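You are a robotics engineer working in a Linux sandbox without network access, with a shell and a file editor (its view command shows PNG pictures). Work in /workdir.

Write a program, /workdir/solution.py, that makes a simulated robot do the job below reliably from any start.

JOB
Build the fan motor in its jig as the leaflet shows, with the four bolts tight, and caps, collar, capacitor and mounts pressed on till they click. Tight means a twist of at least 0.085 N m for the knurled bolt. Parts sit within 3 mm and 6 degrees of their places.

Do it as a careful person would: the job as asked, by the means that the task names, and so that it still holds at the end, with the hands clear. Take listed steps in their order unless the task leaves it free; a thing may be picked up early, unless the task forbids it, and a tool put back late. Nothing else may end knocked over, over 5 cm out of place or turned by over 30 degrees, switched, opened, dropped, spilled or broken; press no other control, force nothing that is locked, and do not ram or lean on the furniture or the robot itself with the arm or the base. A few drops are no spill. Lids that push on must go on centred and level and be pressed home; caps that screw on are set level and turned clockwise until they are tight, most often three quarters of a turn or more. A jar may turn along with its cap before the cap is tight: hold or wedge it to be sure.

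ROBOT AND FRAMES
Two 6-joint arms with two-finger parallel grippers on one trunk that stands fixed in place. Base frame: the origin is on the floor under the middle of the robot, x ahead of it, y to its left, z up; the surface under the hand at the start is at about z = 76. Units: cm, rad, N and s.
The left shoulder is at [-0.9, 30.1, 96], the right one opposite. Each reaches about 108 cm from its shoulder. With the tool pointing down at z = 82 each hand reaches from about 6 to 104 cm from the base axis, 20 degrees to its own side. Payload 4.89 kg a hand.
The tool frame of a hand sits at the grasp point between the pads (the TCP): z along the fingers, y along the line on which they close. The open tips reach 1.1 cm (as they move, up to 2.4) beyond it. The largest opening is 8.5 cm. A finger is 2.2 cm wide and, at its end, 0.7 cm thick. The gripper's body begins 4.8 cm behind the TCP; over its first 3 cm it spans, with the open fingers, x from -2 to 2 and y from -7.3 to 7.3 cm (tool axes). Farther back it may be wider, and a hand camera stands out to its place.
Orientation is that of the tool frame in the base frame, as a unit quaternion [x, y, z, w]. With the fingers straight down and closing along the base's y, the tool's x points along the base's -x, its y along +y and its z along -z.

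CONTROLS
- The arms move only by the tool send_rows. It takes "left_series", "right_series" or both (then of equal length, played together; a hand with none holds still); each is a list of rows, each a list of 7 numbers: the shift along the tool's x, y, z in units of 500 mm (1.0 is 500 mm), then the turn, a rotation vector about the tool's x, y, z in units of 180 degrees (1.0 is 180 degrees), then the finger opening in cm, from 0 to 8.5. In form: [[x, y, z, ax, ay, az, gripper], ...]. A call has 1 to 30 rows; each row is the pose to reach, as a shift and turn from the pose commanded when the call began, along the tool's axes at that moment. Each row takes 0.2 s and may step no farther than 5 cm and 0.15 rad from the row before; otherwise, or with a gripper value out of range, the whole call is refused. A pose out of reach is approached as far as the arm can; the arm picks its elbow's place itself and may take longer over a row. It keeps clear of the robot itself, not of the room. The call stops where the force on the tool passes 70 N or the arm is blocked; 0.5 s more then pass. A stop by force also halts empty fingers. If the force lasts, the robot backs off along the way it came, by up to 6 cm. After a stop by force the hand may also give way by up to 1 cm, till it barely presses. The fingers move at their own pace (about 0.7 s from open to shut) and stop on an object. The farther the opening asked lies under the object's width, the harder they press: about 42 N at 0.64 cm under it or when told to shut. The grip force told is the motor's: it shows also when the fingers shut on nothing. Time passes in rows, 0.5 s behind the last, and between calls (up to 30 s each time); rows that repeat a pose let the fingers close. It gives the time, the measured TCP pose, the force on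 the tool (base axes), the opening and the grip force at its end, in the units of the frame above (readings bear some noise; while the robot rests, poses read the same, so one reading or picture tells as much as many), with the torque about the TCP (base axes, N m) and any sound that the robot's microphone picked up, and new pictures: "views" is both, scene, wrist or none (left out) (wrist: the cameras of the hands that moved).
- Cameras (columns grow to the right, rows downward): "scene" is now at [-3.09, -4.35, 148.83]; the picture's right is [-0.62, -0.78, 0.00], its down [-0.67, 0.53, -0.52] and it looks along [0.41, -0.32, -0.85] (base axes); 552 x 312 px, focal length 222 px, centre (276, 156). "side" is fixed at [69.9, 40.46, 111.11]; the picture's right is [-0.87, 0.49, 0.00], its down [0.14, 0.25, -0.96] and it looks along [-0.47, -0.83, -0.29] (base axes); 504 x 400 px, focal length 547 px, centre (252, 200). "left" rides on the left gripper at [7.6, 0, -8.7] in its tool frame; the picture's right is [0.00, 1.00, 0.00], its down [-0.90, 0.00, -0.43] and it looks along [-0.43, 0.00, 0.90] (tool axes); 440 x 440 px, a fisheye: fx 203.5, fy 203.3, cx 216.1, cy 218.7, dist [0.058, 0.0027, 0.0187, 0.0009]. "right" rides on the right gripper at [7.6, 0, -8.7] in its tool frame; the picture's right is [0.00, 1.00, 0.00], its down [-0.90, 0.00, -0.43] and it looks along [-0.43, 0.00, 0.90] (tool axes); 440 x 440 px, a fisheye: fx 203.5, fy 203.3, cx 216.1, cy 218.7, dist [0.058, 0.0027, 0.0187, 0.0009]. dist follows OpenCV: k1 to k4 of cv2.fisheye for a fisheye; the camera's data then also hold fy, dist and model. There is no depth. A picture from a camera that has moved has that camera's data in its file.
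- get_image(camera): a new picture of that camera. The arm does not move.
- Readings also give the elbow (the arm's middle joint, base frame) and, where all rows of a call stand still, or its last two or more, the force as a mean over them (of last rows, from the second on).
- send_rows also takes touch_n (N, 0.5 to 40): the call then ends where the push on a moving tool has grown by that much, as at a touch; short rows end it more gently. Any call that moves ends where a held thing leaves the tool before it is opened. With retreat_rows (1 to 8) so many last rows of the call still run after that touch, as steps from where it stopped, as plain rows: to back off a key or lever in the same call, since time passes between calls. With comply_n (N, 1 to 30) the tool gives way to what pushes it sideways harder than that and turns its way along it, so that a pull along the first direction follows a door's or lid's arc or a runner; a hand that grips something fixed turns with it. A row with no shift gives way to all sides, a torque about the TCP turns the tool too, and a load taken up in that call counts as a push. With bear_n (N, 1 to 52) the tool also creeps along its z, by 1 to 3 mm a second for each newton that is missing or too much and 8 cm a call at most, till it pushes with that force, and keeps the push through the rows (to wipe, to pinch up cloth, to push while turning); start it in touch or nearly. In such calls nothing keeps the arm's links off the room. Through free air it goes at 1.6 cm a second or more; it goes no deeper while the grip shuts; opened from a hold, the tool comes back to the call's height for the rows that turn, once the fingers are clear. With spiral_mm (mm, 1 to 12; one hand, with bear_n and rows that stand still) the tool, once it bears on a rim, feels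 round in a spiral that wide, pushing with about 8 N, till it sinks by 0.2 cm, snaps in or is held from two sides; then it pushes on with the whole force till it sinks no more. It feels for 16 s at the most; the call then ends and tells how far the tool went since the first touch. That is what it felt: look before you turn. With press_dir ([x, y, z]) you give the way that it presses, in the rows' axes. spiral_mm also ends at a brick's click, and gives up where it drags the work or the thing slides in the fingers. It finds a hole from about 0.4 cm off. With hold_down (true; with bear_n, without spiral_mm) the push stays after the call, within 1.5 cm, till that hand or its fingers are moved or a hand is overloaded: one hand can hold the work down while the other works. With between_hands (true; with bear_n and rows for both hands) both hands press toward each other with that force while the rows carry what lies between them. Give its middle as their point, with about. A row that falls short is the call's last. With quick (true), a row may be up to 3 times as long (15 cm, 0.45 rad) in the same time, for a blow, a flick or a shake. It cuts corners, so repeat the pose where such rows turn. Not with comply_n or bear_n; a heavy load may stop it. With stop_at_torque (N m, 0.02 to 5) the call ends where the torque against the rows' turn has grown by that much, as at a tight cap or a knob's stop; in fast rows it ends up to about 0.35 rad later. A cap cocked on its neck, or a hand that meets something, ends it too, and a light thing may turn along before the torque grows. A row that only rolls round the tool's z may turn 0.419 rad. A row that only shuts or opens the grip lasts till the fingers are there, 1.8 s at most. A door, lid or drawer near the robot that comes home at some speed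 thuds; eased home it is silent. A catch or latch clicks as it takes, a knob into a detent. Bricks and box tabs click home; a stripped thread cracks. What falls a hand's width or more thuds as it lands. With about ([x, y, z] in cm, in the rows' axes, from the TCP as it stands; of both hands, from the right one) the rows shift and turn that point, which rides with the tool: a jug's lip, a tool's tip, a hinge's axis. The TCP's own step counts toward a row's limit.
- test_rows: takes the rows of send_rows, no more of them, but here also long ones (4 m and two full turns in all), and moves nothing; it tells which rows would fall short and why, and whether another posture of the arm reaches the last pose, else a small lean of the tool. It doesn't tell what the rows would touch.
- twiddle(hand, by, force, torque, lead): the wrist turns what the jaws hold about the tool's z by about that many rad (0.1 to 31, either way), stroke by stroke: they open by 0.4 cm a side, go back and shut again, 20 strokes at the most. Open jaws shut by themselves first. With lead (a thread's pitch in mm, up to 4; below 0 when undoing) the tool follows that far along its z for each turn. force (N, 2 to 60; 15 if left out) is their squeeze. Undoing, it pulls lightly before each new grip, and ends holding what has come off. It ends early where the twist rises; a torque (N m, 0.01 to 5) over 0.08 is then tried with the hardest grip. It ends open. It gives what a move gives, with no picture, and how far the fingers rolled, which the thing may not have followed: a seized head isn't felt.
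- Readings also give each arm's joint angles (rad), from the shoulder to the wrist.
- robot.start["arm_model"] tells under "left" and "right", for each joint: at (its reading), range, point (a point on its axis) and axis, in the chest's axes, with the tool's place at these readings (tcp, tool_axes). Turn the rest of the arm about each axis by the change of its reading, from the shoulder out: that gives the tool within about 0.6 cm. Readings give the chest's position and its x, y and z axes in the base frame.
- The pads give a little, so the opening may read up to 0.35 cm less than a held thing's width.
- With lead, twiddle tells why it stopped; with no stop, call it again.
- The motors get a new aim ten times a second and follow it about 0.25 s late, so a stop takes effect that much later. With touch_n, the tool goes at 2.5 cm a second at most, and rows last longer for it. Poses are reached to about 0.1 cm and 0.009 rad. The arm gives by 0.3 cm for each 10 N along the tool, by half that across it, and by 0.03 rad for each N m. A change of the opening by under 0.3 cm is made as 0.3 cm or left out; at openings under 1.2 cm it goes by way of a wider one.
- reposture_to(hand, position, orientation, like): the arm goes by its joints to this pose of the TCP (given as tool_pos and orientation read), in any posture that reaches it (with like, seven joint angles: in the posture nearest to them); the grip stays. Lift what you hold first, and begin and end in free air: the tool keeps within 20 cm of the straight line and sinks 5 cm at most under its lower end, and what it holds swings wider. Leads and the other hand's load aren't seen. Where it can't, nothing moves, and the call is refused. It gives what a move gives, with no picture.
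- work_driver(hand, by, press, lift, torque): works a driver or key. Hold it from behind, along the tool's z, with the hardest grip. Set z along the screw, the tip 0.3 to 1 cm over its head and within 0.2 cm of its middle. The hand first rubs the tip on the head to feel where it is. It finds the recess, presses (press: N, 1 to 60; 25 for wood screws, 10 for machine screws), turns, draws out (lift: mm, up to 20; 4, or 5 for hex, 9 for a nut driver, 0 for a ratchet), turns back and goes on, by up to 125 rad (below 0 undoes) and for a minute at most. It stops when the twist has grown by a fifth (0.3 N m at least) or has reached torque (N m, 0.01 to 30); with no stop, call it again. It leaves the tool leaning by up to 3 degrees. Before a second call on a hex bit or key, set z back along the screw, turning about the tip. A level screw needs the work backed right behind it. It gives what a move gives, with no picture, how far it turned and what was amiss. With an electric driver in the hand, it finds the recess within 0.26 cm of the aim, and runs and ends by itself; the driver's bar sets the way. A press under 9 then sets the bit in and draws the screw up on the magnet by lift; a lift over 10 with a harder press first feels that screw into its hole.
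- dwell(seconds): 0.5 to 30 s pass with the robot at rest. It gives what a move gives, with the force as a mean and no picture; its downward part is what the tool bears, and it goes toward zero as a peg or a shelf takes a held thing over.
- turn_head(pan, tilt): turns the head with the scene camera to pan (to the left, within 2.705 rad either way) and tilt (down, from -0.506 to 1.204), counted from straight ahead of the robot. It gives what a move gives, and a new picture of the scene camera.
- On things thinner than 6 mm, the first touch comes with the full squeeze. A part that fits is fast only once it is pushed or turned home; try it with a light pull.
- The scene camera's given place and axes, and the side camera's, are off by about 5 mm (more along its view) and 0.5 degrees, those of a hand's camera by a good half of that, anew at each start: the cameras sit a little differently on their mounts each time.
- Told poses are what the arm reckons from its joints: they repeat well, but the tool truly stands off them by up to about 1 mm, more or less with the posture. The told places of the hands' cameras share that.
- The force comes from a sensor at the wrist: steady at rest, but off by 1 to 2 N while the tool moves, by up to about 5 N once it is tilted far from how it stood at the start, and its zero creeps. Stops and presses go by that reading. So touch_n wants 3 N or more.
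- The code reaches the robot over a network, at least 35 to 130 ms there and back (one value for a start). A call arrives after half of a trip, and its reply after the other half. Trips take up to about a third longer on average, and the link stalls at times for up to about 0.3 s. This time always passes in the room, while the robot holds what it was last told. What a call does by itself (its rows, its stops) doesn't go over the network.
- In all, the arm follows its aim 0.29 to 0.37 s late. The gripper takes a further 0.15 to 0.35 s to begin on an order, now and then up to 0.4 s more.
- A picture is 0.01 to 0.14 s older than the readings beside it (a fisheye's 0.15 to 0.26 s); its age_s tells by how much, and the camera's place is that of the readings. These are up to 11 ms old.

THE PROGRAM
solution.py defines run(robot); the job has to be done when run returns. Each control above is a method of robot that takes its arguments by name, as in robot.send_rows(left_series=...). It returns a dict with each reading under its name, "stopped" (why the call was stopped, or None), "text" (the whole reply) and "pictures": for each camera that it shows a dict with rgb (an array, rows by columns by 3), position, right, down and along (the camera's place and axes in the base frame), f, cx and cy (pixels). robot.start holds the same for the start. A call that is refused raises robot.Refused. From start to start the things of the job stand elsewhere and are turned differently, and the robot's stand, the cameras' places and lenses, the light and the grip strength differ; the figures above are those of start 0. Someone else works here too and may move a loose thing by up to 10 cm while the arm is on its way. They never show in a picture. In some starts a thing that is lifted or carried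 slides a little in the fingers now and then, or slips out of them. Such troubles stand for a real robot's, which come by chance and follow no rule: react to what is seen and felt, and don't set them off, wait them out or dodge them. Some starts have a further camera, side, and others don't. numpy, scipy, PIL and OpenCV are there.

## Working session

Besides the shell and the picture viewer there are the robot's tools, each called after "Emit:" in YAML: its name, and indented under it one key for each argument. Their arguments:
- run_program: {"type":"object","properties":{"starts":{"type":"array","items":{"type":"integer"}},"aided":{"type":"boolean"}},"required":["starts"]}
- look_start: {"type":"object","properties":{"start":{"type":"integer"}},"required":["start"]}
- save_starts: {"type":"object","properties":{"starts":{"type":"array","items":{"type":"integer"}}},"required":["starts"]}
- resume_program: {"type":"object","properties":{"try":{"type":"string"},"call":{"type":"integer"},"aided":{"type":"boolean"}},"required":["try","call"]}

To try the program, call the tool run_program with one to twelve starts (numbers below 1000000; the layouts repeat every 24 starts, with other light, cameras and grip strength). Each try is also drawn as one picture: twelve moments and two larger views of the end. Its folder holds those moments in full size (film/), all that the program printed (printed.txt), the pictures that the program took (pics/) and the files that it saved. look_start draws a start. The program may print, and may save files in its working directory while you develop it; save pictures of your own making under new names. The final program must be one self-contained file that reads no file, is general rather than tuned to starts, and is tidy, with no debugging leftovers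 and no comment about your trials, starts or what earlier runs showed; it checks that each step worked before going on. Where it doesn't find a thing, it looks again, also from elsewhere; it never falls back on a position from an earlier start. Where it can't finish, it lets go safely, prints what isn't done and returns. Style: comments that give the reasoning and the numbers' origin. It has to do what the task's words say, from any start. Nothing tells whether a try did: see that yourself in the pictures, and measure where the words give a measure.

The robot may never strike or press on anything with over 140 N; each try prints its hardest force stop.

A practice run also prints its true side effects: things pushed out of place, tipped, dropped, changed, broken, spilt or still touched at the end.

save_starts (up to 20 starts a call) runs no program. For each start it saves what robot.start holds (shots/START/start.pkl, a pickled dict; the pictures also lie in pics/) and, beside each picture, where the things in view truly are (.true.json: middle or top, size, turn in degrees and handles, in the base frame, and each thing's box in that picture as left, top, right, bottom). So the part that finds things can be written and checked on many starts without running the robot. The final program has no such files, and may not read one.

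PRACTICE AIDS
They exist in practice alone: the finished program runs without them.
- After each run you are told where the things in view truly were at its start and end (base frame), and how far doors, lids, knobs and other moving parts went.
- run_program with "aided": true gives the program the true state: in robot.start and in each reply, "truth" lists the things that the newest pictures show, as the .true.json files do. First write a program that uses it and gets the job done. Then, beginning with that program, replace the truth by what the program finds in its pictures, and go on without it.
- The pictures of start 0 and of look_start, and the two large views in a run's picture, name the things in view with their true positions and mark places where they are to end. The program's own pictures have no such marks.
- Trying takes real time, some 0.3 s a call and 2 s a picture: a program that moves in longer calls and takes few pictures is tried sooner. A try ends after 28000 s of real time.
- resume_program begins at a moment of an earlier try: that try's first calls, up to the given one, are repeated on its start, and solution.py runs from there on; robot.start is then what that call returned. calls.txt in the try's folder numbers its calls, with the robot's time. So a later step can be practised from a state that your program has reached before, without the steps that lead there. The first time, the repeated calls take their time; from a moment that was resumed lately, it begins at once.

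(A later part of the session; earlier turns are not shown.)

```bash
cd /workdir && cat src/45_parts.py src/30_view.py
```

```text
# --------------------------------------------------------------------------------------------------
# The parts
# --------------------------------------------------------------------------------------------------

@dataclass(eq=False)
class Kind:
    """A sort of part. Its frame has the origin in the middle of its foot and z along its axis."""
    name: str
    width: float
    height: float
    outline: np.ndarray
    patches: list            # (paint, samples), a sample being a place and a normal on the surface
    solids: list             # the heaviest first
    holds: list              # (width, from, to): the stretches of its side that the pads may take
    squeeze: float = 1.0     # the fingers are asked to shut this far under the width
    is_round: bool = True
    reversible: bool = False  # both ends look alike
    also_shows: tuple = ()   # further paints by which it may catch the eye


def patch(radius, z, facing=1):
    return rim(radius, z, facing)[:, [0, 3]]


def flank(radius, zs, angles=(-0.9, -0.45, 0, 0.45, 0.9)):
    """Surface samples on the side of a cylinder that faces the camera."""
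    return np.array([(radius * out + z * UP, out) for out in heading(angles) for z in zs])


def ring(name, paint, radius, height, bore, recess=None, squeeze=1.0):
    """A plain ring, or a cap if its underside has a recess of that radius."""
    holes = [rim(bore, height, hole=True), rim(recess or bore, 0, -1, hole=True)]
    if recess:
        holes.append(rim(bore, height - 0.2, -1, hole=True))
    middle = (radius + bore) / 2
    surface = [patch(middle, height), patch(middle, 0, -1),
               flank(radius, np.linspace(0.25, 0.75, int(2 * height) + 1) * height)]
    return Kind(name, 2 * radius, height, np.vstack([drum(radius, 0, height)] + holes),
                [(paint, np.vstack(surface))], [post(0, 0, radius, 0, height)],
                [(2 * radius, min(0, height - 0.45), height)], squeeze, reversible=not recess)


def plate(z, facing=1):
    """The square face, with its four bolt holes, that stator and front bracket share."""
    return np.vstack([square((-3.1, 3.1), (-3.1, 3.1), z, facing, 0.6)]
                     + [rim(0.28, z, facing, at, hole=True)[::2] for at in BOLT_HOLES])


SLEEVE = ring('sleeve bearing', 'bronze', 0.75, 1.4, 0.42)
FELT = ring('felt ring', 'cream', 1.25, 0.6, 0.79, squeeze=0.55)
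BLACK_CAP = ring('black cap', 'black', 1.64, 1.05, 0.65, recess=1.35)
BRASS_CAP = ring('brass cap', 'brass', 1.64, 1.05, 0.65, recess=1.35)
SPACER = ring('nylon spacer', 'white', 0.75, 1.0, 0.42)
WASHER = ring('fibre washer', 'red', 0.95, 0.2, 0.42, squeeze=0.4)
COLLAR = ring('collar', 'green', 1.1, 0.9, 0.41)
MOUNT = ring('rubber mount', 'black', 0.8, 1.2, 0.33, squeeze=0.6)
CAPACITOR = Kind(
    'capacitor', 2.4, 4.4, np.vstack([drum(1.2, 0, 4.4), rim(0.95, 4.4, hole=True)]),
    [('white', np.vstack([flank(1.2, (0.4, 1.6, 2.8, 4.0)), patch(0.6, 0, -1)])),
     ('black', patch(0.5, 4.4))], [post(0, 0, 1.2, 0, 4.4)], [(2.4, 0, 4.4)])
BOLT = Kind(
    'bolt', 1.36, 6.1, np.vstack([drum(0.68, 4.6, 6.1), drum(0.2, 0, 4.4, ends=())]),
    [('steel', np.vstack([patch(0.35, 6.1), patch(0.45, 4.6, -1)[::2],
                          flank(0.68, (4.75, 5.0, 5.7, 5.95), (-0.45, 0, 0.45)),
                          flank(0.2, np.arange(0.2, 4.5, 0.6), (0,))]))],
    [post(0, 0, 0.68, 4.6, 6.1), post(0, 0, 0.2, 0, 4.6)], [(1.36, 4.6, 6.1), (0.4, 0, 4.2)],
    also_shows=('white',))
BOLT_HEAD = replace(BOLT, outline=drum(0.68, 4.6, 6.1), patches=[('steel', patch(0.35, 6.1))])
ROTOR = Kind(
    'rotor', 3.4, 12.7,
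    np.vstack([drum(1.7, 3.85, 5.85, ends=()), rim(1.58, 6.15), rim(1.58, 3.55, -1),
               drum(0.4, 0.1, 2.6, ends=(-1,)), drum(0.4, 6.6, 12.6, ends=(1,))]),
    [('steel', np.vstack([patch(1.1, 6.15), patch(1.1, 3.55, -1), flank(0.4, (8, 10, 12), (0,))])),
     ('black', flank(1.7, (4.4, 5.3)))],
    [post(0, 0, 1.7, 3.55, 6.15), post(0, 0, 0.4, 0, 12.7)], [(0.8, 6.6, 12.3), (3.4, 3.85, 5.85)],
    also_shows=('black', 'white'))
STATOR = Kind(
    'stator', 6.2, 3.4,
    np.vstack([plate(2.7), rim(2.7, 3.2, hole=True), rim(1.87, 3.35, hole=True)]),
    [('copper', patch(2.3, 3.4)),
     ('steel', np.array([((*at, 2.7), UP) for corner in BOLT_HOLES / 2.45
                         for at in (corner * (2.85, 1.85), corner * (1.85, 2.85))]))],
    [box((-3.1, 3.1), (-3.1, 3.1), (0.7, 2.7)), post(0, 0, 2.75, 0, 3.4)], [(6.2, 0.7, 2.7)],
    is_round=False)
FRONT_BRACKET = Kind(
    'front bracket', 6.2, 3.1,
    np.vstack([plate(2.5), rim(1.64, 3.1), rim(0.8, 3.1, hole=True)]
              + [square(sorted((1.9 * x, 3.0 * x)), sorted((3.1 * y, 3.42 * y)), 2.4, spacing=0.3)
                 for x, y in grid((-1, 1), (-1, 1))]),
    [('steel', np.vstack([patch(2.6, 2.5), patch(1.25, 3.1)[::2],
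                          [(at, UP) for at in grid((-2.7, -2.2, 2.2, 2.7), (-3.27, 3.27), 2.4)]]))],
    [box((-3.1, 3.1), (-3.1, 3.1), (2.1, 2.5)), post(0, 0, 1.65, 2.5, 3.1)]
    + [box((1.9 * x, 3.0 * x), (1.9 * y, 3.42 * y), (0, 2.5)) for x, y in grid((-1, 1), (-1, 1))],
    [(6.2, 1.4, 2.5)], is_round=False)

LARGE = (ROTOR, STATOR, FRONT_BRACKET)   # smaller outlines, turned freely, fit the motor itself
LYING = turn(Y, np.pi / 2)               # the axes of a part on its side


@dataclass(eq=False)
class Part:
    kind: Kind
    foot: np.ndarray
    axes: np.ndarray
    score: float = 0.0       # how well the pictures bear this pose out

    @property
    def centre(self):
        return self.foot + self.axes[:, 2] * self.kind.height / 2

    @property
    def body(self):
        """The middle of its heaviest piece."""
        return self.foot + self.axes @ self.kind.solids[0].centre

    @property
    def upright(self):
        return self.axes[2, 2] > 0.9995

    @property
    def leaning(self):
        """Neither standing nor lying, so that only the pictures tell its tilt."""
        return 1e-6 < abs(self.axes[2, 2]) < 0.9995

    def solids(self):
        return [solid.placed(self.foot, self.axes) for solid in self.kind.solids]

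    def turned(self, angle):
        """The part after a turn about the upright through its heaviest piece."""
        spin = turn(UP, angle)
        return Part(self.kind, self.body + spin @ (self.foot - self.body), spin @ self.axes)

    def distance(self, points):
        return np.min([solid.distance(points) for solid in self.solids()], 0)


def resemblance(kind, views, feet, axes, coarseness=0.0):
    """How well each pose explains the views, from 0 to about 1.5.

    It adds the contrast along the edges and the paint on the faces, less that paint round about."""
    total = weight = 0.0
    for view in views:
        if kind.is_round:
            side = unit(np.cross(axes[..., 2], view.position - feet))
            axes = np.stack([np.cross(side, axes[..., 2]), side, axes[..., 2]], -1)
        pixels, normals, faces = trace(view, kind.outline, feet, axes)
        seen = (faces > 0) * sample(view.free(), pixels)
        edges = np.sum(seen * contrast(view, pixels, (0.8 + 1.2 * coarseness) * normals), 1)
        border, outside = seen * (faces == 1), pixels + 2.5 * normals
        spill = np.sum(border * sample(view.likeness(kind.patches[0][0]), outside), 1)
        painted = area = 0.0
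        for paint, surface in kind.patches:
            offsets, outward = (surface[:, i] @ axes.transpose(0, 2, 1) for i in (0, 1))
            places = feet[:, None] + offsets
            facing = np.sum(unit(view.position - places) * outward, -1)
            spots = view.project(places)
            shown = np.maximum(facing - 0.1, 0) * sample(view.free(), spots)
            painted += np.sum(shown * sample(view.likeness(paint), spots), 1)
            area += shown.sum(1)
        share = seen.sum(1) / np.maximum((faces > 0).sum(1), 1)
        total += share * (edges / (seen.sum(1) + 1)
                          + 0.7 * (painted / (area + 0.3) - spill / (border.sum(1) + 1)))
        weight += share
    return total / np.maximum(weight, 0.5 * len(views))


def unsupported(kind, feet, axes, solids):
    """How far each pose clearly sinks into the solids, or hovers over them."""
    corners = np.vstack([solid.corners() for solid in kind.solids])
    gap = gaps(feet[:, None] + corners @ axes.transpose(0, 2, 1), 0.0, solids, 1.0)
    return np.clip(np.abs(gap) - 0.05 - 0.03 * kind.width, 0, 0.5)


def refine(part, views, shift, spin=0.0, tilt=0.0, supports=(), count=300):
    """The best pose near the part's. If it may tilt, it has to touch each group of supports."""
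    kind = part.kind
    shown = BOLT_HEAD if kind is BOLT and part.upright else kind   # the rest is in a hole

    def poses(trials):
        axes = turn(UP, trials[:, 5]) @ turn(trials[:, 3:] * [1, 1, 0]) @ part.axes
        return part.body + trials[:, :3] - axes @ kind.solids[0].centre, axes

    def score(trials, coarseness):
        feet, axes = poses(trials)
        return (resemblance(shown, views, feet, axes, coarseness)
                - 0.3 * sum(unsupported(kind, feet, axes, solids) for solids in supports))

    spread = np.array([shift, shift, shift * (tilt > 0), tilt, tilt, spin])
    trials = np.vstack([np.zeros(6), RANDOM.uniform(-1, 1, (count, 6)) * spread])
    best, found = climb(score, trials, np.minimum(0.3 * spread, 0.3), 12 if tilt else 7)
    feet, axes = poses(best[None])
    return Part(kind, feet[0], axes[0], found)


def resting(kind, place, axes):
    """The part with its body over the place and its lowest point at the place's height."""
    foot = place - axes @ kind.solids[0].centre
    lowest = min(solid.placed(foot, axes).corners()[:, 2].min() for solid in kind.solids)
    return Part(kind, foot + (place[2] - lowest) * UP, axes)


def locate(kind, views, place, solids, reach=0.8):
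    """The pose near the place that explains the views best: standing, lying or leaning."""
    def best_of(parts):
        return max(parts, key=lambda part: part.score)

    # The clutter's boxes are too generous to tell where a part can rest.
    solids = [solid for solid in solids if solid is SOCKET or solid not in CLUTTER]
    size = max(kind.width, kind.height)
    around = grid((-1, 0, 1), (-1, 0, 1), (0,))
    found, levels = [], np.unique(ground(place + (reach + 0.3) * around, solids))
    for at in grid(*place[:2], levels):
        if not kind.is_round:   # a square's outline fits nearly as well after a quarter turn
            part = refine(resting(kind, at, np.eye(3)), views, reach, np.pi / 2, count=900)
            found += [part, refine(part.turned(np.pi / 2), views, 0.1, 0.05, count=20)]
            continue
        part = refine(resting(kind, at, LYING), views, reach + 0.1 * kind.height, np.pi,
                      count=int(300 + 200 * kind.height))
        for angle in (0, np.pi)[:2 - kind.reversible]:   # and a lying part's after a half turn
            found.append(refine(part.turned(angle), views, 0.1 * size, 0.15, count=int(40 * size)))
        if kind is not BOLT:
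            found.append(refine(resting(kind, at, np.eye(3)), views, reach, count=150))
        if kind is not ROTOR and not kind.reversible:   # after a fall it may stand on its head
            found.append(refine(resting(kind, at, DOWNWARD), views, reach, count=150))
    for part in found:   # of two poses that fit alike, the plainer one is likelier
        part.score -= (0.025 * (1 - part.axes[2, 2])
                       + 0.5 * unsupported(kind, part.foot[None], part.axes[None], solids)[0])
    best = best_of(found)
    spread = best.centre + (0.6 * size + 0.3) * np.vstack([unit(around), around / 2])
    levels = ground(spread, solids)
    if np.ptp(levels) > 0:   # it may stand on the lowest of them and lean on something higher
        floor = [solid for solid in solids if solid.top < levels.min() + 0.01]
        supports = floor, [solid for solid in solids if solid not in floor]
        tries = [refine(best, views, 0.3, 0.1, 0.3, supports)]
        if kind.is_round and kind.height < 2 * kind.width:
            upright = Part(kind, best.centre + (0.2 - kind.height / 2) * UP, np.eye(3))
            tries.append(refine(upright, views, reach, 0, 1.0, supports, count=2000))
        leaning = best_of(tries)
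        # The more freedom a fit has, the better it has to be, above all for a slight tilt.
        off = length(np.cross(leaning.axes[:, 2], best.axes[:, 2])) * size
        leaning.score -= 0.04 + 0.07 * max(1 - off, 0)
        if leaning.score > best.score and off > 0.3:
            best = leaning
    if kind in LARGE and ground(place[None], JIG)[0] > 0:
        # What has dropped onto the motor may hang in its hollows in any way.
        tries = [refine(part, views, 1.5, 0.3, 0.5, count=1500)
                 for part in sorted(found, key=lambda part: -part.score)[:4]]
        hanging = refine(best_of(tries), views, 0.3, 0.1, 0.1)
        hanging.score -= 0.06
        if hanging.score > best.score and hanging.body[2] > ground(hanging.body[None], solids)[0]:
            best = hanging
    return best


def sightings(kind, paint, views, solids, shunned, count):
    """The places where a blot of the paint and of the kind's size stands out, the best first."""
    step = 0.25
    xs, ys = np.arange(-21, 32, step), np.arange(-40, 48, step)
    plan = grid(xs, ys, (0,)).reshape(len(xs), len(ys), 3)
    taken = ground(plan, shunned) > TABLE_Z
    plan[..., 2] = ground(plan, solids)
    best = np.zeros(taken.shape)
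    for height in {0.8 * min(kind.height, 7.7), 0.8 * min(kind.width, kind.height)}:
        total, weight = 0.0, 0.3
        for view in views:
            pixels = view.project(plan + height * UP)
            sight = unit(view.position - plan - height * UP)
            # A line of sight that goes on past the bench's edge meets the grey floor.
            beyond = plan[..., 0] - sight[..., 0] / sight[..., 2] * height < -20.5
            trust = sample(view.free(), pixels) * sight[..., 2] ** 4 * np.where(beyond, 0.3, 1)
            total += trust * sample(view.likeness(paint), pixels)
            weight += trust
        inner, outer = (cv2.GaussianBlur(total / weight, None, share * kind.width / step)
                        for share in (0.3, 0.7))
        best = np.maximum(best, np.where(taken, 0, inner - outer))
    peaks = (best == cv2.dilate(best, np.ones((9, 9)))) & (best > max(0.2 * best.max(), 0.01))
    return plan[peaks][np.argsort(-best[peaks])[:count]]


STEEP = 0.7   # a flatter line of sight than 45 degrees has clutter and the grey room behind a part


def visibility(view, place, solids, margin=0.1):
    """1 if the view shows the place well; less from the side, or past a solid or the gripper."""
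    ray = np.linspace(place, view.position, 60)[4:]
    hidden = gaps(ray[None], 0.0, solids)[0] < margin
    shown = sample(view.free(), view.project(place + grid((-1, 1), (-1, 1), (0,)))).mean()
    slope = np.clip(unit(view.position - place)[2] / STEEP, 0.1, 1)
    return (shown * slope) ** 2 * (0.3 if hidden else 1)


def clear_views(views, place, solids, count=3):
    """The views that show the place largest, and unhidden."""
    merits = np.array([visibility(view, place, solids) / length(view.position - place)
                       for view in views])
    return [views[i] for i in np.argsort(-merits)[:count] if merits[i] >= 0.5 * merits.max()]
# --------------------------------------------------------------------------------------------------
# Pictures
# --------------------------------------------------------------------------------------------------

CAMERA_AXES = np.array([[0, 1, 0], [-0.9026, 0, -0.4305], [-0.4305, 0, 0.9026]])   # tool frame

# Colours once the board's wood is balanced to WOOD: red less green, green less blue and brightness
# (logarithms), then their spreads. Side faces mirror the wood, so some paints have two entries.
BLACK_LEVEL = 12
WOOD = np.float32([150, 126, 88])
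PAINTS = {
    'black': [(-0.05, -0.04, -0.95, 0.04, 0.06, 0.4), (0.10, 0.20, -1.6, 0.08, 0.17, 0.28)],
    'brass': [(0.19, 0.94, -0.15, 0.04, 0.08, 0.5), (0.33, 1.15, -0.85, 0.05, 0.22, 0.3)],
    'bronze': [(0.31, 0.56, -0.3, 0.045, 0.1, 0.4), (0.46, 0.88, -0.9, 0.06, 0.2, 0.3)],
    'green': [(-0.6, 0.45, -0.7, 0.17, 0.1, 0.5)],
    'red': [(0.78, 0.15, -0.45, 0.12, 0.06, 0.4)],
    'copper': [(0.69, 0.58, -0.6, 0.11, 0.15, 0.4)],
    'cream': [(0.055, 0.17, 0.15, 0.03, 0.035, 0.4)],
    'white': [(0.03, 0.07, 0.35, 0.035, 0.05, 0.35), (0.08, 0.16, -0.25, 0.035, 0.05, 0.25)],
    'steel': [(0.0, 0.02, 0.15, 0.035, 0.045, 0.4)],
    'bench': [(0.17, 0.33, -0.1, 0.035, 0.045, 0.45), (0.17, 0.63, 0.05, 0.035, 0.08, 0.45),
              (0.25, 0.32, -0.4, 0.04, 0.06, 0.4), (0.35, 0.47, -1.1, 0.06, 0.09, 0.35)],
}


def sample(image, pixels):
    """The image's values at the (column, row) pixels; zero outside it."""
    flat = np.ascontiguousarray(pixels, np.float32).reshape(-1, pixels.shape[-2], 2)
    values = cv2.remap(image, flat, None, cv2.INTER_LINEAR)
    return values.reshape(pixels.shape[:-1] + image.shape[2:])


class View:
    """A picture with its camera. Given a hand, it works in that hand's bench frame."""

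    def __init__(self, data, hand=None, opening=WIDE_OPEN):
        self.data, self.opening = data, opening
        # Colours are compared as ratios; the offset tames the grain of dark places.
        self.rgb = np.asarray(data['rgb'], np.float32) + BLACK_LEVEL
        self.maps = {}
        if hand is None:
            self.mount(np.zeros(6), np.zeros(3), np.eye(3))
        else:
            self.mount(hand.camera_error, hand.origin, hand.axes)
            pixels = self.project(grid(np.arange(-17, 9), np.arange(-23, 29), (0,)))
            board = sample(self.rgb, pixels)[sample(self.free(), pixels) > 0.99]
            if len(board) > 100:
                hand.balance = WOOD / np.maximum(np.median(board, 0) - BLACK_LEVEL, 1)
            self.balance = hand.balance

    def mount(self, error, origin, axes):
        """Places the camera, given its error on the mount and the bench frame."""
        told = np.array([self.data[key] for key in ('right', 'down', 'along')], float) @ axes
        told_position = (np.array(self.data['position'], float) - origin) @ axes
        self.position = told_position + error[:3] @ told
        self.axes = turn(error[3:]) @ told
        self.tool_axes = told.T @ CAMERA_AXES
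        self.tool_position = told_position - self.tool_axes @ CAMERA_PLACE

    def project(self, points):
        local = (points - self.position) @ self.axes.T
        x, y, z = local[..., 0], local[..., 1], local[..., 2]
        if self.data.get('model') == 'fisheye':
            radius = np.sqrt(x * x + y * y) + 1e-9
            angle = np.arctan2(radius, z)
            k1, k2, k3, k4 = map(float, self.data['dist'])
            a2 = angle * angle
            scale = angle * (1 + a2 * (k1 + a2 * (k2 + a2 * (k3 + a2 * k4)))) / radius
        else:
            scale = 1 / np.maximum(z, 1e-3)
        fx, fy = float(self.data['f']), float(self.data.get('fy', self.data['f']))
        return np.stack([float(self.data['cx']) + fx * scale * x,
                         float(self.data['cy']) + fy * scale * y], -1)

    def free(self):
        """1 where the picture shows the room, 0 on the hand's own gripper and outside the lens."""
        if 'free' not in self.maps:
            free = np.ones(self.rgb.shape[:2], np.uint8)
            if self.data.get('model') == 'fisheye':
                rows, columns = np.indices(free.shape)
                free[np.hypot(columns - self.data['cx'], rows - self.data['cy']) > 240] = 0
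                bulge = unit(grid((-1, 0, 1), (-1, 0, 1), (-1, 0, 1)))
                for points, radius in gripper_pieces(self.opening):
                    skin = (points[:, None] + radius * bulge).reshape(-1, 3)
                    pixels = self.project(self.tool_position + skin @ self.tool_axes.T)
                    hull = cv2.convexHull(np.round(np.clip(pixels, -999, 999)).astype(np.int32))
                    cv2.fillConvexPoly(free, hull, 0)
            self.maps['free'] = free.astype(np.float32)
        return self.maps['free']

    def likelihood(self, paint):
        if 'tone' not in self.maps:
            balanced = (self.rgb - BLACK_LEVEL) * self.balance + BLACK_LEVEL
            red, green, blue = cv2.split(np.log(balanced))
            brightness = (red + green + blue) / 3 - np.log(WOOD + BLACK_LEVEL).mean()
            self.maps['tone'] = red - green, green - blue, brightness
        misfits = [sum(((tone - entry[i]) / entry[3 + i]) ** 2
                       for i, tone in enumerate(self.maps['tone'])) for entry in PAINTS[paint]]
        return 1 / (1 + np.minimum.reduce(misfits) / 6) ** 3   # long tails, for blurred edges

    def likeness(self, paint):
        """For each pixel, from 0 to 1, how much more like the paint it is than like the bench."""
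        if 'bench' not in self.maps:
            self.maps['bench'] = self.likelihood('bench') + 0.02
        if paint not in self.maps:
            own = self.likelihood(paint)
            self.maps[paint] = own / (own + self.maps['bench'])
            if paint in ('brass', 'bronze', 'steel'):   # metal may mirror a lamp, and glare white
                self.maps[paint][self.rgb[..., 1] > 245 + BLACK_LEVEL] = 0.8
        return self.maps[paint]
```

```bash
cd /workdir && cat src/55_seats.py src/60_plan.py
```

```text
# --------------------------------------------------------------------------------------------------
# The leaflet
# --------------------------------------------------------------------------------------------------

@dataclass(eq=False)
class Seat:
    """A place that guides a part. The heights are those of the part's foot."""
    kind: Kind
    at: tuple
    home: float
    mouth: float          # here the part first meets the pin or the hole
    caught: float         # from here on down it is guided, and may be let go
    tips: float = 0.0     # the opening with which the fingertips bear on its top
    fit: str = 'loose'    # 'loose', 'tight', 'click' or 'thread'

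    def part(self):
        return Part(self.kind, np.array([*self.at, self.home]), np.eye(3))

    def top(self):
        return np.array([*self.at, self.home + self.kind.height])


AXIS, SHAFT_TOP = (0, 0), 13.1
# The rear bracket of the first step already lies in the jig. A felt ring is oval in the grip, so it
# is let go on the sleeve's top, where it springs round and slides down.
STEPS = [
    Seat(SLEEVE, AXIS, 2.0, BOSS_TOP, 2.5, 0, 'tight'),
    Seat(FELT, AXIS, 2.6, 3.4, 3.4, 1.8),
    Seat(BLACK_CAP, AXIS, 2.6, 3.4, 3.0, 1.3, 'click'),
    Seat(STATOR, AXIS, 3.5, 4.8, 3.95, 4.0),
    Seat(ROTOR, AXIS, 0.4, 6.9, 2.5, 0),
    Seat(SPACER, AXIS, 6.5, SHAFT_TOP, 12.3, 1.0),
    Seat(WASHER, AXIS, 7.5, SHAFT_TOP, 12.3, 1.2),
    Seat(FRONT_BRACKET, AXIS, 5.7, SHAFT_TOP, 5.95, 2.0),
    Seat(SLEEVE, AXIS, 8.2, SHAFT_TOP, 12.9, 1.05, 'tight'),
    *[Seat(BOLT, BOLT_HOLES[i], 3.6, 8.2, 4.4, 0, 'thread') for i in (0, 3, 1, 2)],   # crosswise
    Seat(FELT, AXIS, 8.8, SHAFT_TOP, 9.6, 1.8),
    Seat(BRASS_CAP, AXIS, 8.8, SHAFT_TOP, 9.25, 1.5, 'click'),
    Seat(COLLAR, AXIS, 9.9, SHAFT_TOP, 12.4, 1.2, 'click'),
    Seat(CAPACITOR, CUP, 2.0, CUP_TOP, 2.9, 0, 'click'),
    *[Seat(MOUNT, at, 2.1, STUD_TOP, 2.7, 0, 'click') for at in STUDS],
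]
# Where the parts are kept that cannot stand by themselves or be taken from a flat top.
HOLDERS = ([Seat(FELT, at, PEG_SHOULDER, 1.4, 1.2) for at in FELT_PEGS]
           + [Seat(WASHER, at, PEG_SHOULDER, 1.3, 1.1) for at in WASHER_PEGS]
           + [Seat(BOLT, at, 0.1, 4.7, 3.0) for at in RACK_HOLES]
           + [Seat(ROTOR, STAND.centre[:2], 0.1, STAND.top, 1.8)])


def holder_of(part):
    """The seat in which the part sits, or None."""
    for seat in HOLDERS + STEPS:
        if (seat.kind is part.kind and length(part.foot[:2] - seat.at) < 0.6
                and seat.home - 0.3 < part.foot[2] < seat.mouth + 0.3):
            return seat
    return None


DOUBTFUL = 0.7   # resemblance: the bare bench scores about 0.2, a part 0.9 to 1.4


def is_sure(part):
    """Bare steel mirrors what is round it, so it scores less than a painted part."""
    if holder_of(part):
        return part.score > DOUBTFUL + 0.05
    return part.score > (0.88 if part.kind.patches[0][0] == 'steel' else 1.0)


def least_score(part):
    """What any clear view of a known part scores. A bolt's head all but vanishes against grey."""
    return (0.25 if part.kind is BOLT and part.upright else 0.55) * part.score


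def census(kinds, views, solids, shunned, known, refuted):
    """Finds a part for each entry of kinds, clear of the known ones, as far as the views show."""
    found, doubtful = [], []

    def is_new(place):
        return all(part.distance(place + np.outer((0, 1.4), UP)).min() > 0.3
                   for part in known + found)

    def places(kind):
        for paint in (kind.patches[0][0], *kind.also_shows):
            yield from sightings(kind, paint, views, solids, shunned, kinds.count(kind) + 6)
        if kind in LARGE:   # on the motor, no paint stands out
            spots = np.vstack([np.zeros(3), grid((-2, 2), (-2, 2), (0,))])
            spots[:, 2] = ground(spots, solids)
            yield from spots[ground(spots, shunned) == TABLE_Z]

    def candidates(kind):
        for part in (seat.part() for seat in HOLDERS if seat.kind is kind):
            yield refine(part, clear_views(views, part.body + UP, solids), 0.15, count=30)
        for place in filter(lambda place: is_new(place + 0.7 * UP), places(kind)):
            hiding = solids + [solid for part in known + found for solid in part.solids()]
            chosen = clear_views(views, place + 0.7 * UP, hiding)
            part = locate(kind, chosen, place, solids)
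            # In a single view, it may be something else farther up the line of sight.
            if sum(visibility(view, part.body, hiding) > 0.5 for view in chosen) < 2:
                part.score = min(part.score, DOUBTFUL + 0.15)
            if ground(part.body[None], shunned)[0] == TABLE_Z:
                yield part

    def missing(kind):
        return kinds.count(kind) > sum(part.kind is kind for part in found)

    def promise(part):
        return part.score + 0.25 * bool(holder_of(part))   # a holder is the likeliest place

    # Large parts go first, as a small outline may fit somewhere on them.
    for kind in sorted(set(kinds), key=lambda kind: (-kind.width * kind.height ** 0.3, kind.name)):
        for part in candidates(kind):
            if any(other.kind is kind and length(other.body - part.body) < 1 for other in refuted):
                part.score -= 0.25
            (found if is_sure(part) and is_new(part.body) else doubtful).append(part)
            if not missing(kind):
                break
    # A poor fit only counts where no other kind of part has fitted well.
    for part in sorted(doubtful, key=lambda part: -promise(part) - 0.05 * part.kind.width):
        if promise(part) > DOUBTFUL and missing(part.kind) and is_new(part.body):
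            found.append(part)
    return found
# --------------------------------------------------------------------------------------------------
# Planning a pick and place
# --------------------------------------------------------------------------------------------------

LEAST_GAP = 0.09   # about what the arm and the pictures are off by
COST_MAX = 12.0    # an easy move costs under 1, standing a small ring up about 4
LEAN_MAX = 1.2     # leaning farther, the gripper's body meets the board


@dataclass(eq=False)
class Goal:
    choices: list          # pairs of a pose for the part and its cost
    seat: Seat = None
    lean_max: float = LEAN_MAX


@dataclass(eq=False)
class Move:
    cost: float
    hand: Hand
    width: float
    opening: float
    held: Part             # in the tool frame
    start: Part
    end: Part
    seat: Seat


def tool_pose(held, part):
    """Where the tool has to be for the part that it holds to have the given part's pose."""
    axes = part.axes @ held.axes.T
    return part.foot - axes @ held.foot, axes


def lift_of(seat):
    """How far a part goes straight up or down before it is free of the seat, or of the bench."""
    return seat.mouth - seat.home + 1.2 if seat else 2.0


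def rise_over(part, position, axes, opening):
    """How far the tool has to go up for its fingertips to be well over the part."""
    top = max(solid.corners()[:, 2].max() for solid in part.solids())
    return top + 2.0 - position[..., 2] - axes[..., 2, 2] * tip_depth(opening)


def spins(kind):
    """The turns about its own axis that leave a part's grasps the same."""
    count = 24 if kind.is_round else 4
    return turn(UP, np.arange(count) * 2 * np.pi / count)


def alike(part):
    """All the poses that look the same as the part's. One has its y level, for the fingers."""
    axes = part.axes
    if part.kind.is_round:
        level = unit(np.cross(UP, axes[:, 2]) + 1e-6 * Y)
        axes = np.stack([np.cross(level, axes[:, 2]), level, axes[:, 2]], -1)
    ways = [axes, axes @ turn(Y, np.pi)] if part.kind.reversible else [axes]
    return [Part(part.kind, part.centre - way[:, 2] * part.kind.height / 2, way @ spin)
            for way in ways if way[2, 2] > -0.3 or len(ways) == 1 for spin in spins(part.kind)]


def side_grasps(kind, width, low, high):
    """Tool poses, in the part's frame, that pinch its sides between two heights, with costs."""
    pitches = np.radians(np.r_[3, 6, 10, 15:166:7.5])
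    count = int((high - low) / 1.2) + 1
    pitch, anchor, across, depth = grid(
        np.r_[0, pitches, -pitches], low + (np.arange(count) + 0.5) / count * (high - low),
        (-0.85, -0.6, -0.3, 0, 0.3, 0.6, 0.85), (-0.15, 0, 0.1, 0.2, 0.3, 0.45, 0.6, 0.8, 1.1)).T
    axes = turn(Y, pitch) @ DOWNWARD
    tips = np.outer(anchor, UP) + across[:, None] * axes[..., 0] + depth[:, None] * axes[..., 2]
    # A pad touches along a line. It has to reach 2 mm past that line, or the part pops out.
    heights, covered = np.linspace(low, high, 41), True
    for beside in (-0.2, 0.2):
        on_pad = (grid((beside,), (0,), heights) - tips[:, None]) @ axes
        covered &= ((np.abs(on_pad[..., 0]) < PAD_HALF_WIDTH)
                    & (np.abs(on_pad[..., 2] + PAD_LENGTH / 2) < PAD_LENGTH / 2))
    contact = covered.mean(1) * (high - low)
    middle = covered @ heights / np.maximum(covered.sum(1), 1)
    lever = np.abs((middle - kind.solids[0].centre[2]) * np.sin(pitch))
    cost = (2 * np.maximum(1 - contact / min(high - low, 2.5), 0) ** 2 + 0.2 * np.abs(across)
            + 0.1 * lever ** 2)
    good = contact > min(0.3, 0.3 * kind.height)
    return (tips - axes[..., 2] * tip_depth(width))[good], axes[good], cost[good]


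def end_grasps(kind):
    """Tool poses that pinch a lying part by its end faces, where its sides are out of reach."""
    across, depth = kind.width * grid((-0.6, -0.45, -0.3, 0, 0.3, 0.45, 0.6), (-0.1, 0.1, 0.35)).T
    axes = np.tile(np.stack([Y, UP, X], -1), (len(across), 1, 1))
    tips = kind.height / 2 * UP + np.outer(across, Y) + np.outer(depth, X)
    return tips - tip_depth(kind.height) * X, axes, 1 + 0.3 * np.abs(across) - 0.3 * depth


class Options:
    """Tool poses and their costs, for each grasp (rows) with each pose of the part (columns)."""

    def __init__(self, hand, positions, axes, width, goal):
        self.hand, self.width = hand, width
        self.parts = [part for part, _ in goal.choices]
        part_axes = np.array([part.axes for part in self.parts])
        feet = np.array([part.foot for part in self.parts])
        self.positions = feet + np.einsum('aij,gj->gai', part_axes, positions)
        self.axes = part_axes @ axes[:, None]
        lean = np.arccos(np.clip(-self.axes[..., 2, 2], -1, 1))
        self.cost = np.full(lean.shape, np.inf)
        good = lean < goal.lean_max
        corners = grid((-PAD_HALF_WIDTH, PAD_HALF_WIDTH), (-width / 2, width / 2), tip_depth(width))

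        def is_over_bench(positions, axes):
            pads = positions[:, None] + corners @ axes.transpose(0, 2, 1)
            return gaps(pads, 0.0, [BOARD, TABLE]) > LEAST_GAP

        def can_leave(positions, axes):
            rise = np.maximum(rise_over(self.parts[0], positions, axes, width), lift_of(goal.seat))
            return hand.reaches(positions + np.outer(rise, UP), axes)

        for test in (is_over_bench, hand.reaches, can_leave):
            if good.any():
                good[good] = test(self.positions[good], self.axes[good])
        if good.any():
            self.cost[good] = (([cost for _, cost in goal.choices] + lean * (1 + lean))[good]
                               + 0.02 * effort(hand, self.positions[good], self.axes[good]))

    def cheapest(self, rows, budgets, opening, solids):
        """For each of the rows, the best column that keeps clear of the solids, and its cost."""
        columns = np.argsort(self.cost[rows], 1)[:, :24]
        cost = self.cost[rows[:, None], columns]
        cost[cost > budgets[:, None]] = np.inf
        positions, axes = self.positions[rows[:, None], columns], self.axes[rows[:, None], columns]
        # Meeting something from above is harmless at a touch's force, so only the room to the
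        # sides is paid for: it is measured a little higher up.
        for width, rise, wanted, price in ((opening, 0, 2 * LEAST_GAP, 0), (opening, 0.8, 0.8, 1.5),
                                           (opening, 2, 2 * LEAST_GAP, 0),
                                           (self.width, 0, 2 * LEAST_GAP, 0)):
            good = np.isfinite(cost)
            if good.any():
                # The fingertips move ahead as they shut.
                ahead = axes[good, :, 2] * (tip_depth(self.width) - tip_depth(width))
                gap = self.hand.clearance(positions[good] + ahead + rise * UP, axes[good], width,
                                          solids, enough=wanted)
                cost[good] += np.where(gap > LEAST_GAP, price * (1 - gap / wanted) ** 2, np.inf)
        return columns[np.arange(len(rows)), cost.argmin(1)], cost.min(1)


def plan(hand, part, goal, solids, by_ends, bound, whim):
    """The cheapest Move that brings the part to the goal, or None if none is under the bound.

    Random costs up to whim make it try another way after a failure."""
    kind, best = part.kind, None
    source = Goal([(pose, whim * RANDOM.random()) for pose in alike(part)], holder_of(part))
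    families = [(hold[0], *side_grasps(kind, *hold)) for hold in kind.holds]
    if by_ends and kind.is_round and kind.height < 5:
        families.append((kind.height, *end_grasps(kind)))
    for width, positions, axes, costs in families:
        usable = np.isfinite(Options(hand, positions, axes, width, source).cost.min(1))
        balls, radii = gripper_balls(width + 0.5)
        balls = positions[usable, None] + balls @ axes[usable].transpose(0, 2, 1)
        usable[usable] = gaps(balls, radii, kind.solids) > 0.2
        if not usable.any():
            continue
        positions, axes = positions[usable], axes[usable]
        costs = costs[usable] + whim * RANDOM.random(len(axes))
        picks, places = (Options(hand, positions, axes, width, end) for end in (source, goal))
        least = costs + picks.cost.min(1) + places.cost.min(1)
        for play, price in ((1.0, 0.0), (0.5, 0.5)):
            for rows in np.array_split(np.argsort(least), len(least) // 12 + 1):
                rows = rows[least[rows] + price < 0.85 * bound]   # small gains take too long
                if not len(rows):
                    break
                budgets = bound - price - costs[rows]
                starts, start_costs = picks.cheapest(rows, budgets, width + play, solids)
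                ends, end_costs = places.cheapest(rows, budgets - start_costs, width + play, solids)
                totals = price + costs[rows] + start_costs + end_costs
                i = totals.argmin()
                if totals[i] < bound:
                    bound = totals[i]
                    held = Part(kind, -positions[rows[i]] @ axes[rows[i]], axes[rows[i]].T)
                    best = Move(bound, hand, width, width + play, held, picks.parts[starts[i]],
                                places.parts[ends[i]], goal.seat)
    return best


def seated(seat, lean_max=LEAN_MAX):
    """The goal of fitting the seat. The front bracket's tabs go towards the ears."""
    ways = spins(seat.kind)[::2 if seat.kind is FRONT_BRACKET else 1]
    return Goal([(Part(seat.kind, seat.part().foot, axes), 0.0) for axes in ways], seat, lean_max)


def standing(kind, spots):
    """The goal of standing on one of the spots.

    A squat ring rights itself when let go at a tilt, which leaves room for the pads' corners."""
    tipping = np.arctan2(kind.width, kind.height) * (kind.is_round and kind.width > kind.height)
    releases = np.unique(grid(tipping * np.arange(-3, 4) / 4, (0, 0.3 * bool(tipping))), axis=0)
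    return Goal([(Part(kind, spot + (abs(np.sin(tilt)) * kind.width / 2 + drop) * UP,
                       spin @ turn(Y, tilt)), 3.5 * abs(tilt) + 2 * drop)
                 for spot in spots for spin in turn(UP, np.arange(8) * np.pi / 4)
                 for tilt, drop in releases])


def lying(hand, kind, spots):
    """The goal of lying on one of the spots, best so that the hand can lean over its top end."""
    parts = [resting(kind, spot, spin @ LYING @ roll) for spot in spots
             for spin in spins(kind)[::2] for roll in spins(kind)[::12]]
    leaning = tilt_to(unit(UP + [part.axes[:, 2] for part in parts])) @ DOWNWARD
    stretch = length(hand.posture(np.array([part.body for part in parts]), leaning)[:, 1:3])
    return Goal(list(zip(parts, 0.2 * np.maximum(np.abs(stretch - STRETCH_EASY) - 10, 0))))


def free_spots(hand, kind, solids, count=3):
    """Roomy places on the board that the hand reaches with ease."""
    margin = max(kind.width, kind.height) / 2 + 1.5
    spots = grid(np.arange(-18.5 + margin, 9.5 - margin), np.arange(-22, 29 - margin), (0,))
    others = [solid for solid in solids if solid not in (BOARD, TABLE)]
    # Tall things need a wider berth, since the hand may have to lean.
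    room = gaps(spots[:, None] + np.outer((0.5, 6, 11), UP), np.array([0, 3, 5]), others, 7.0)
    stretch = length(hand.posture(spots + 3 * UP, DOWNWARD)[:, 1:3])
    merit = room - 0.4 * np.maximum(np.abs(stretch - STRETCH_EASY) - 20, 0) - 0.03 * length(spots)
    chosen = []
    for _ in range(count):
        if not chosen or room[merit.argmax()] > margin:
            chosen.append(spots[merit.argmax()])
        merit[length(spots - spots[merit.argmax()]) < 6] = -np.inf
    return chosen
```

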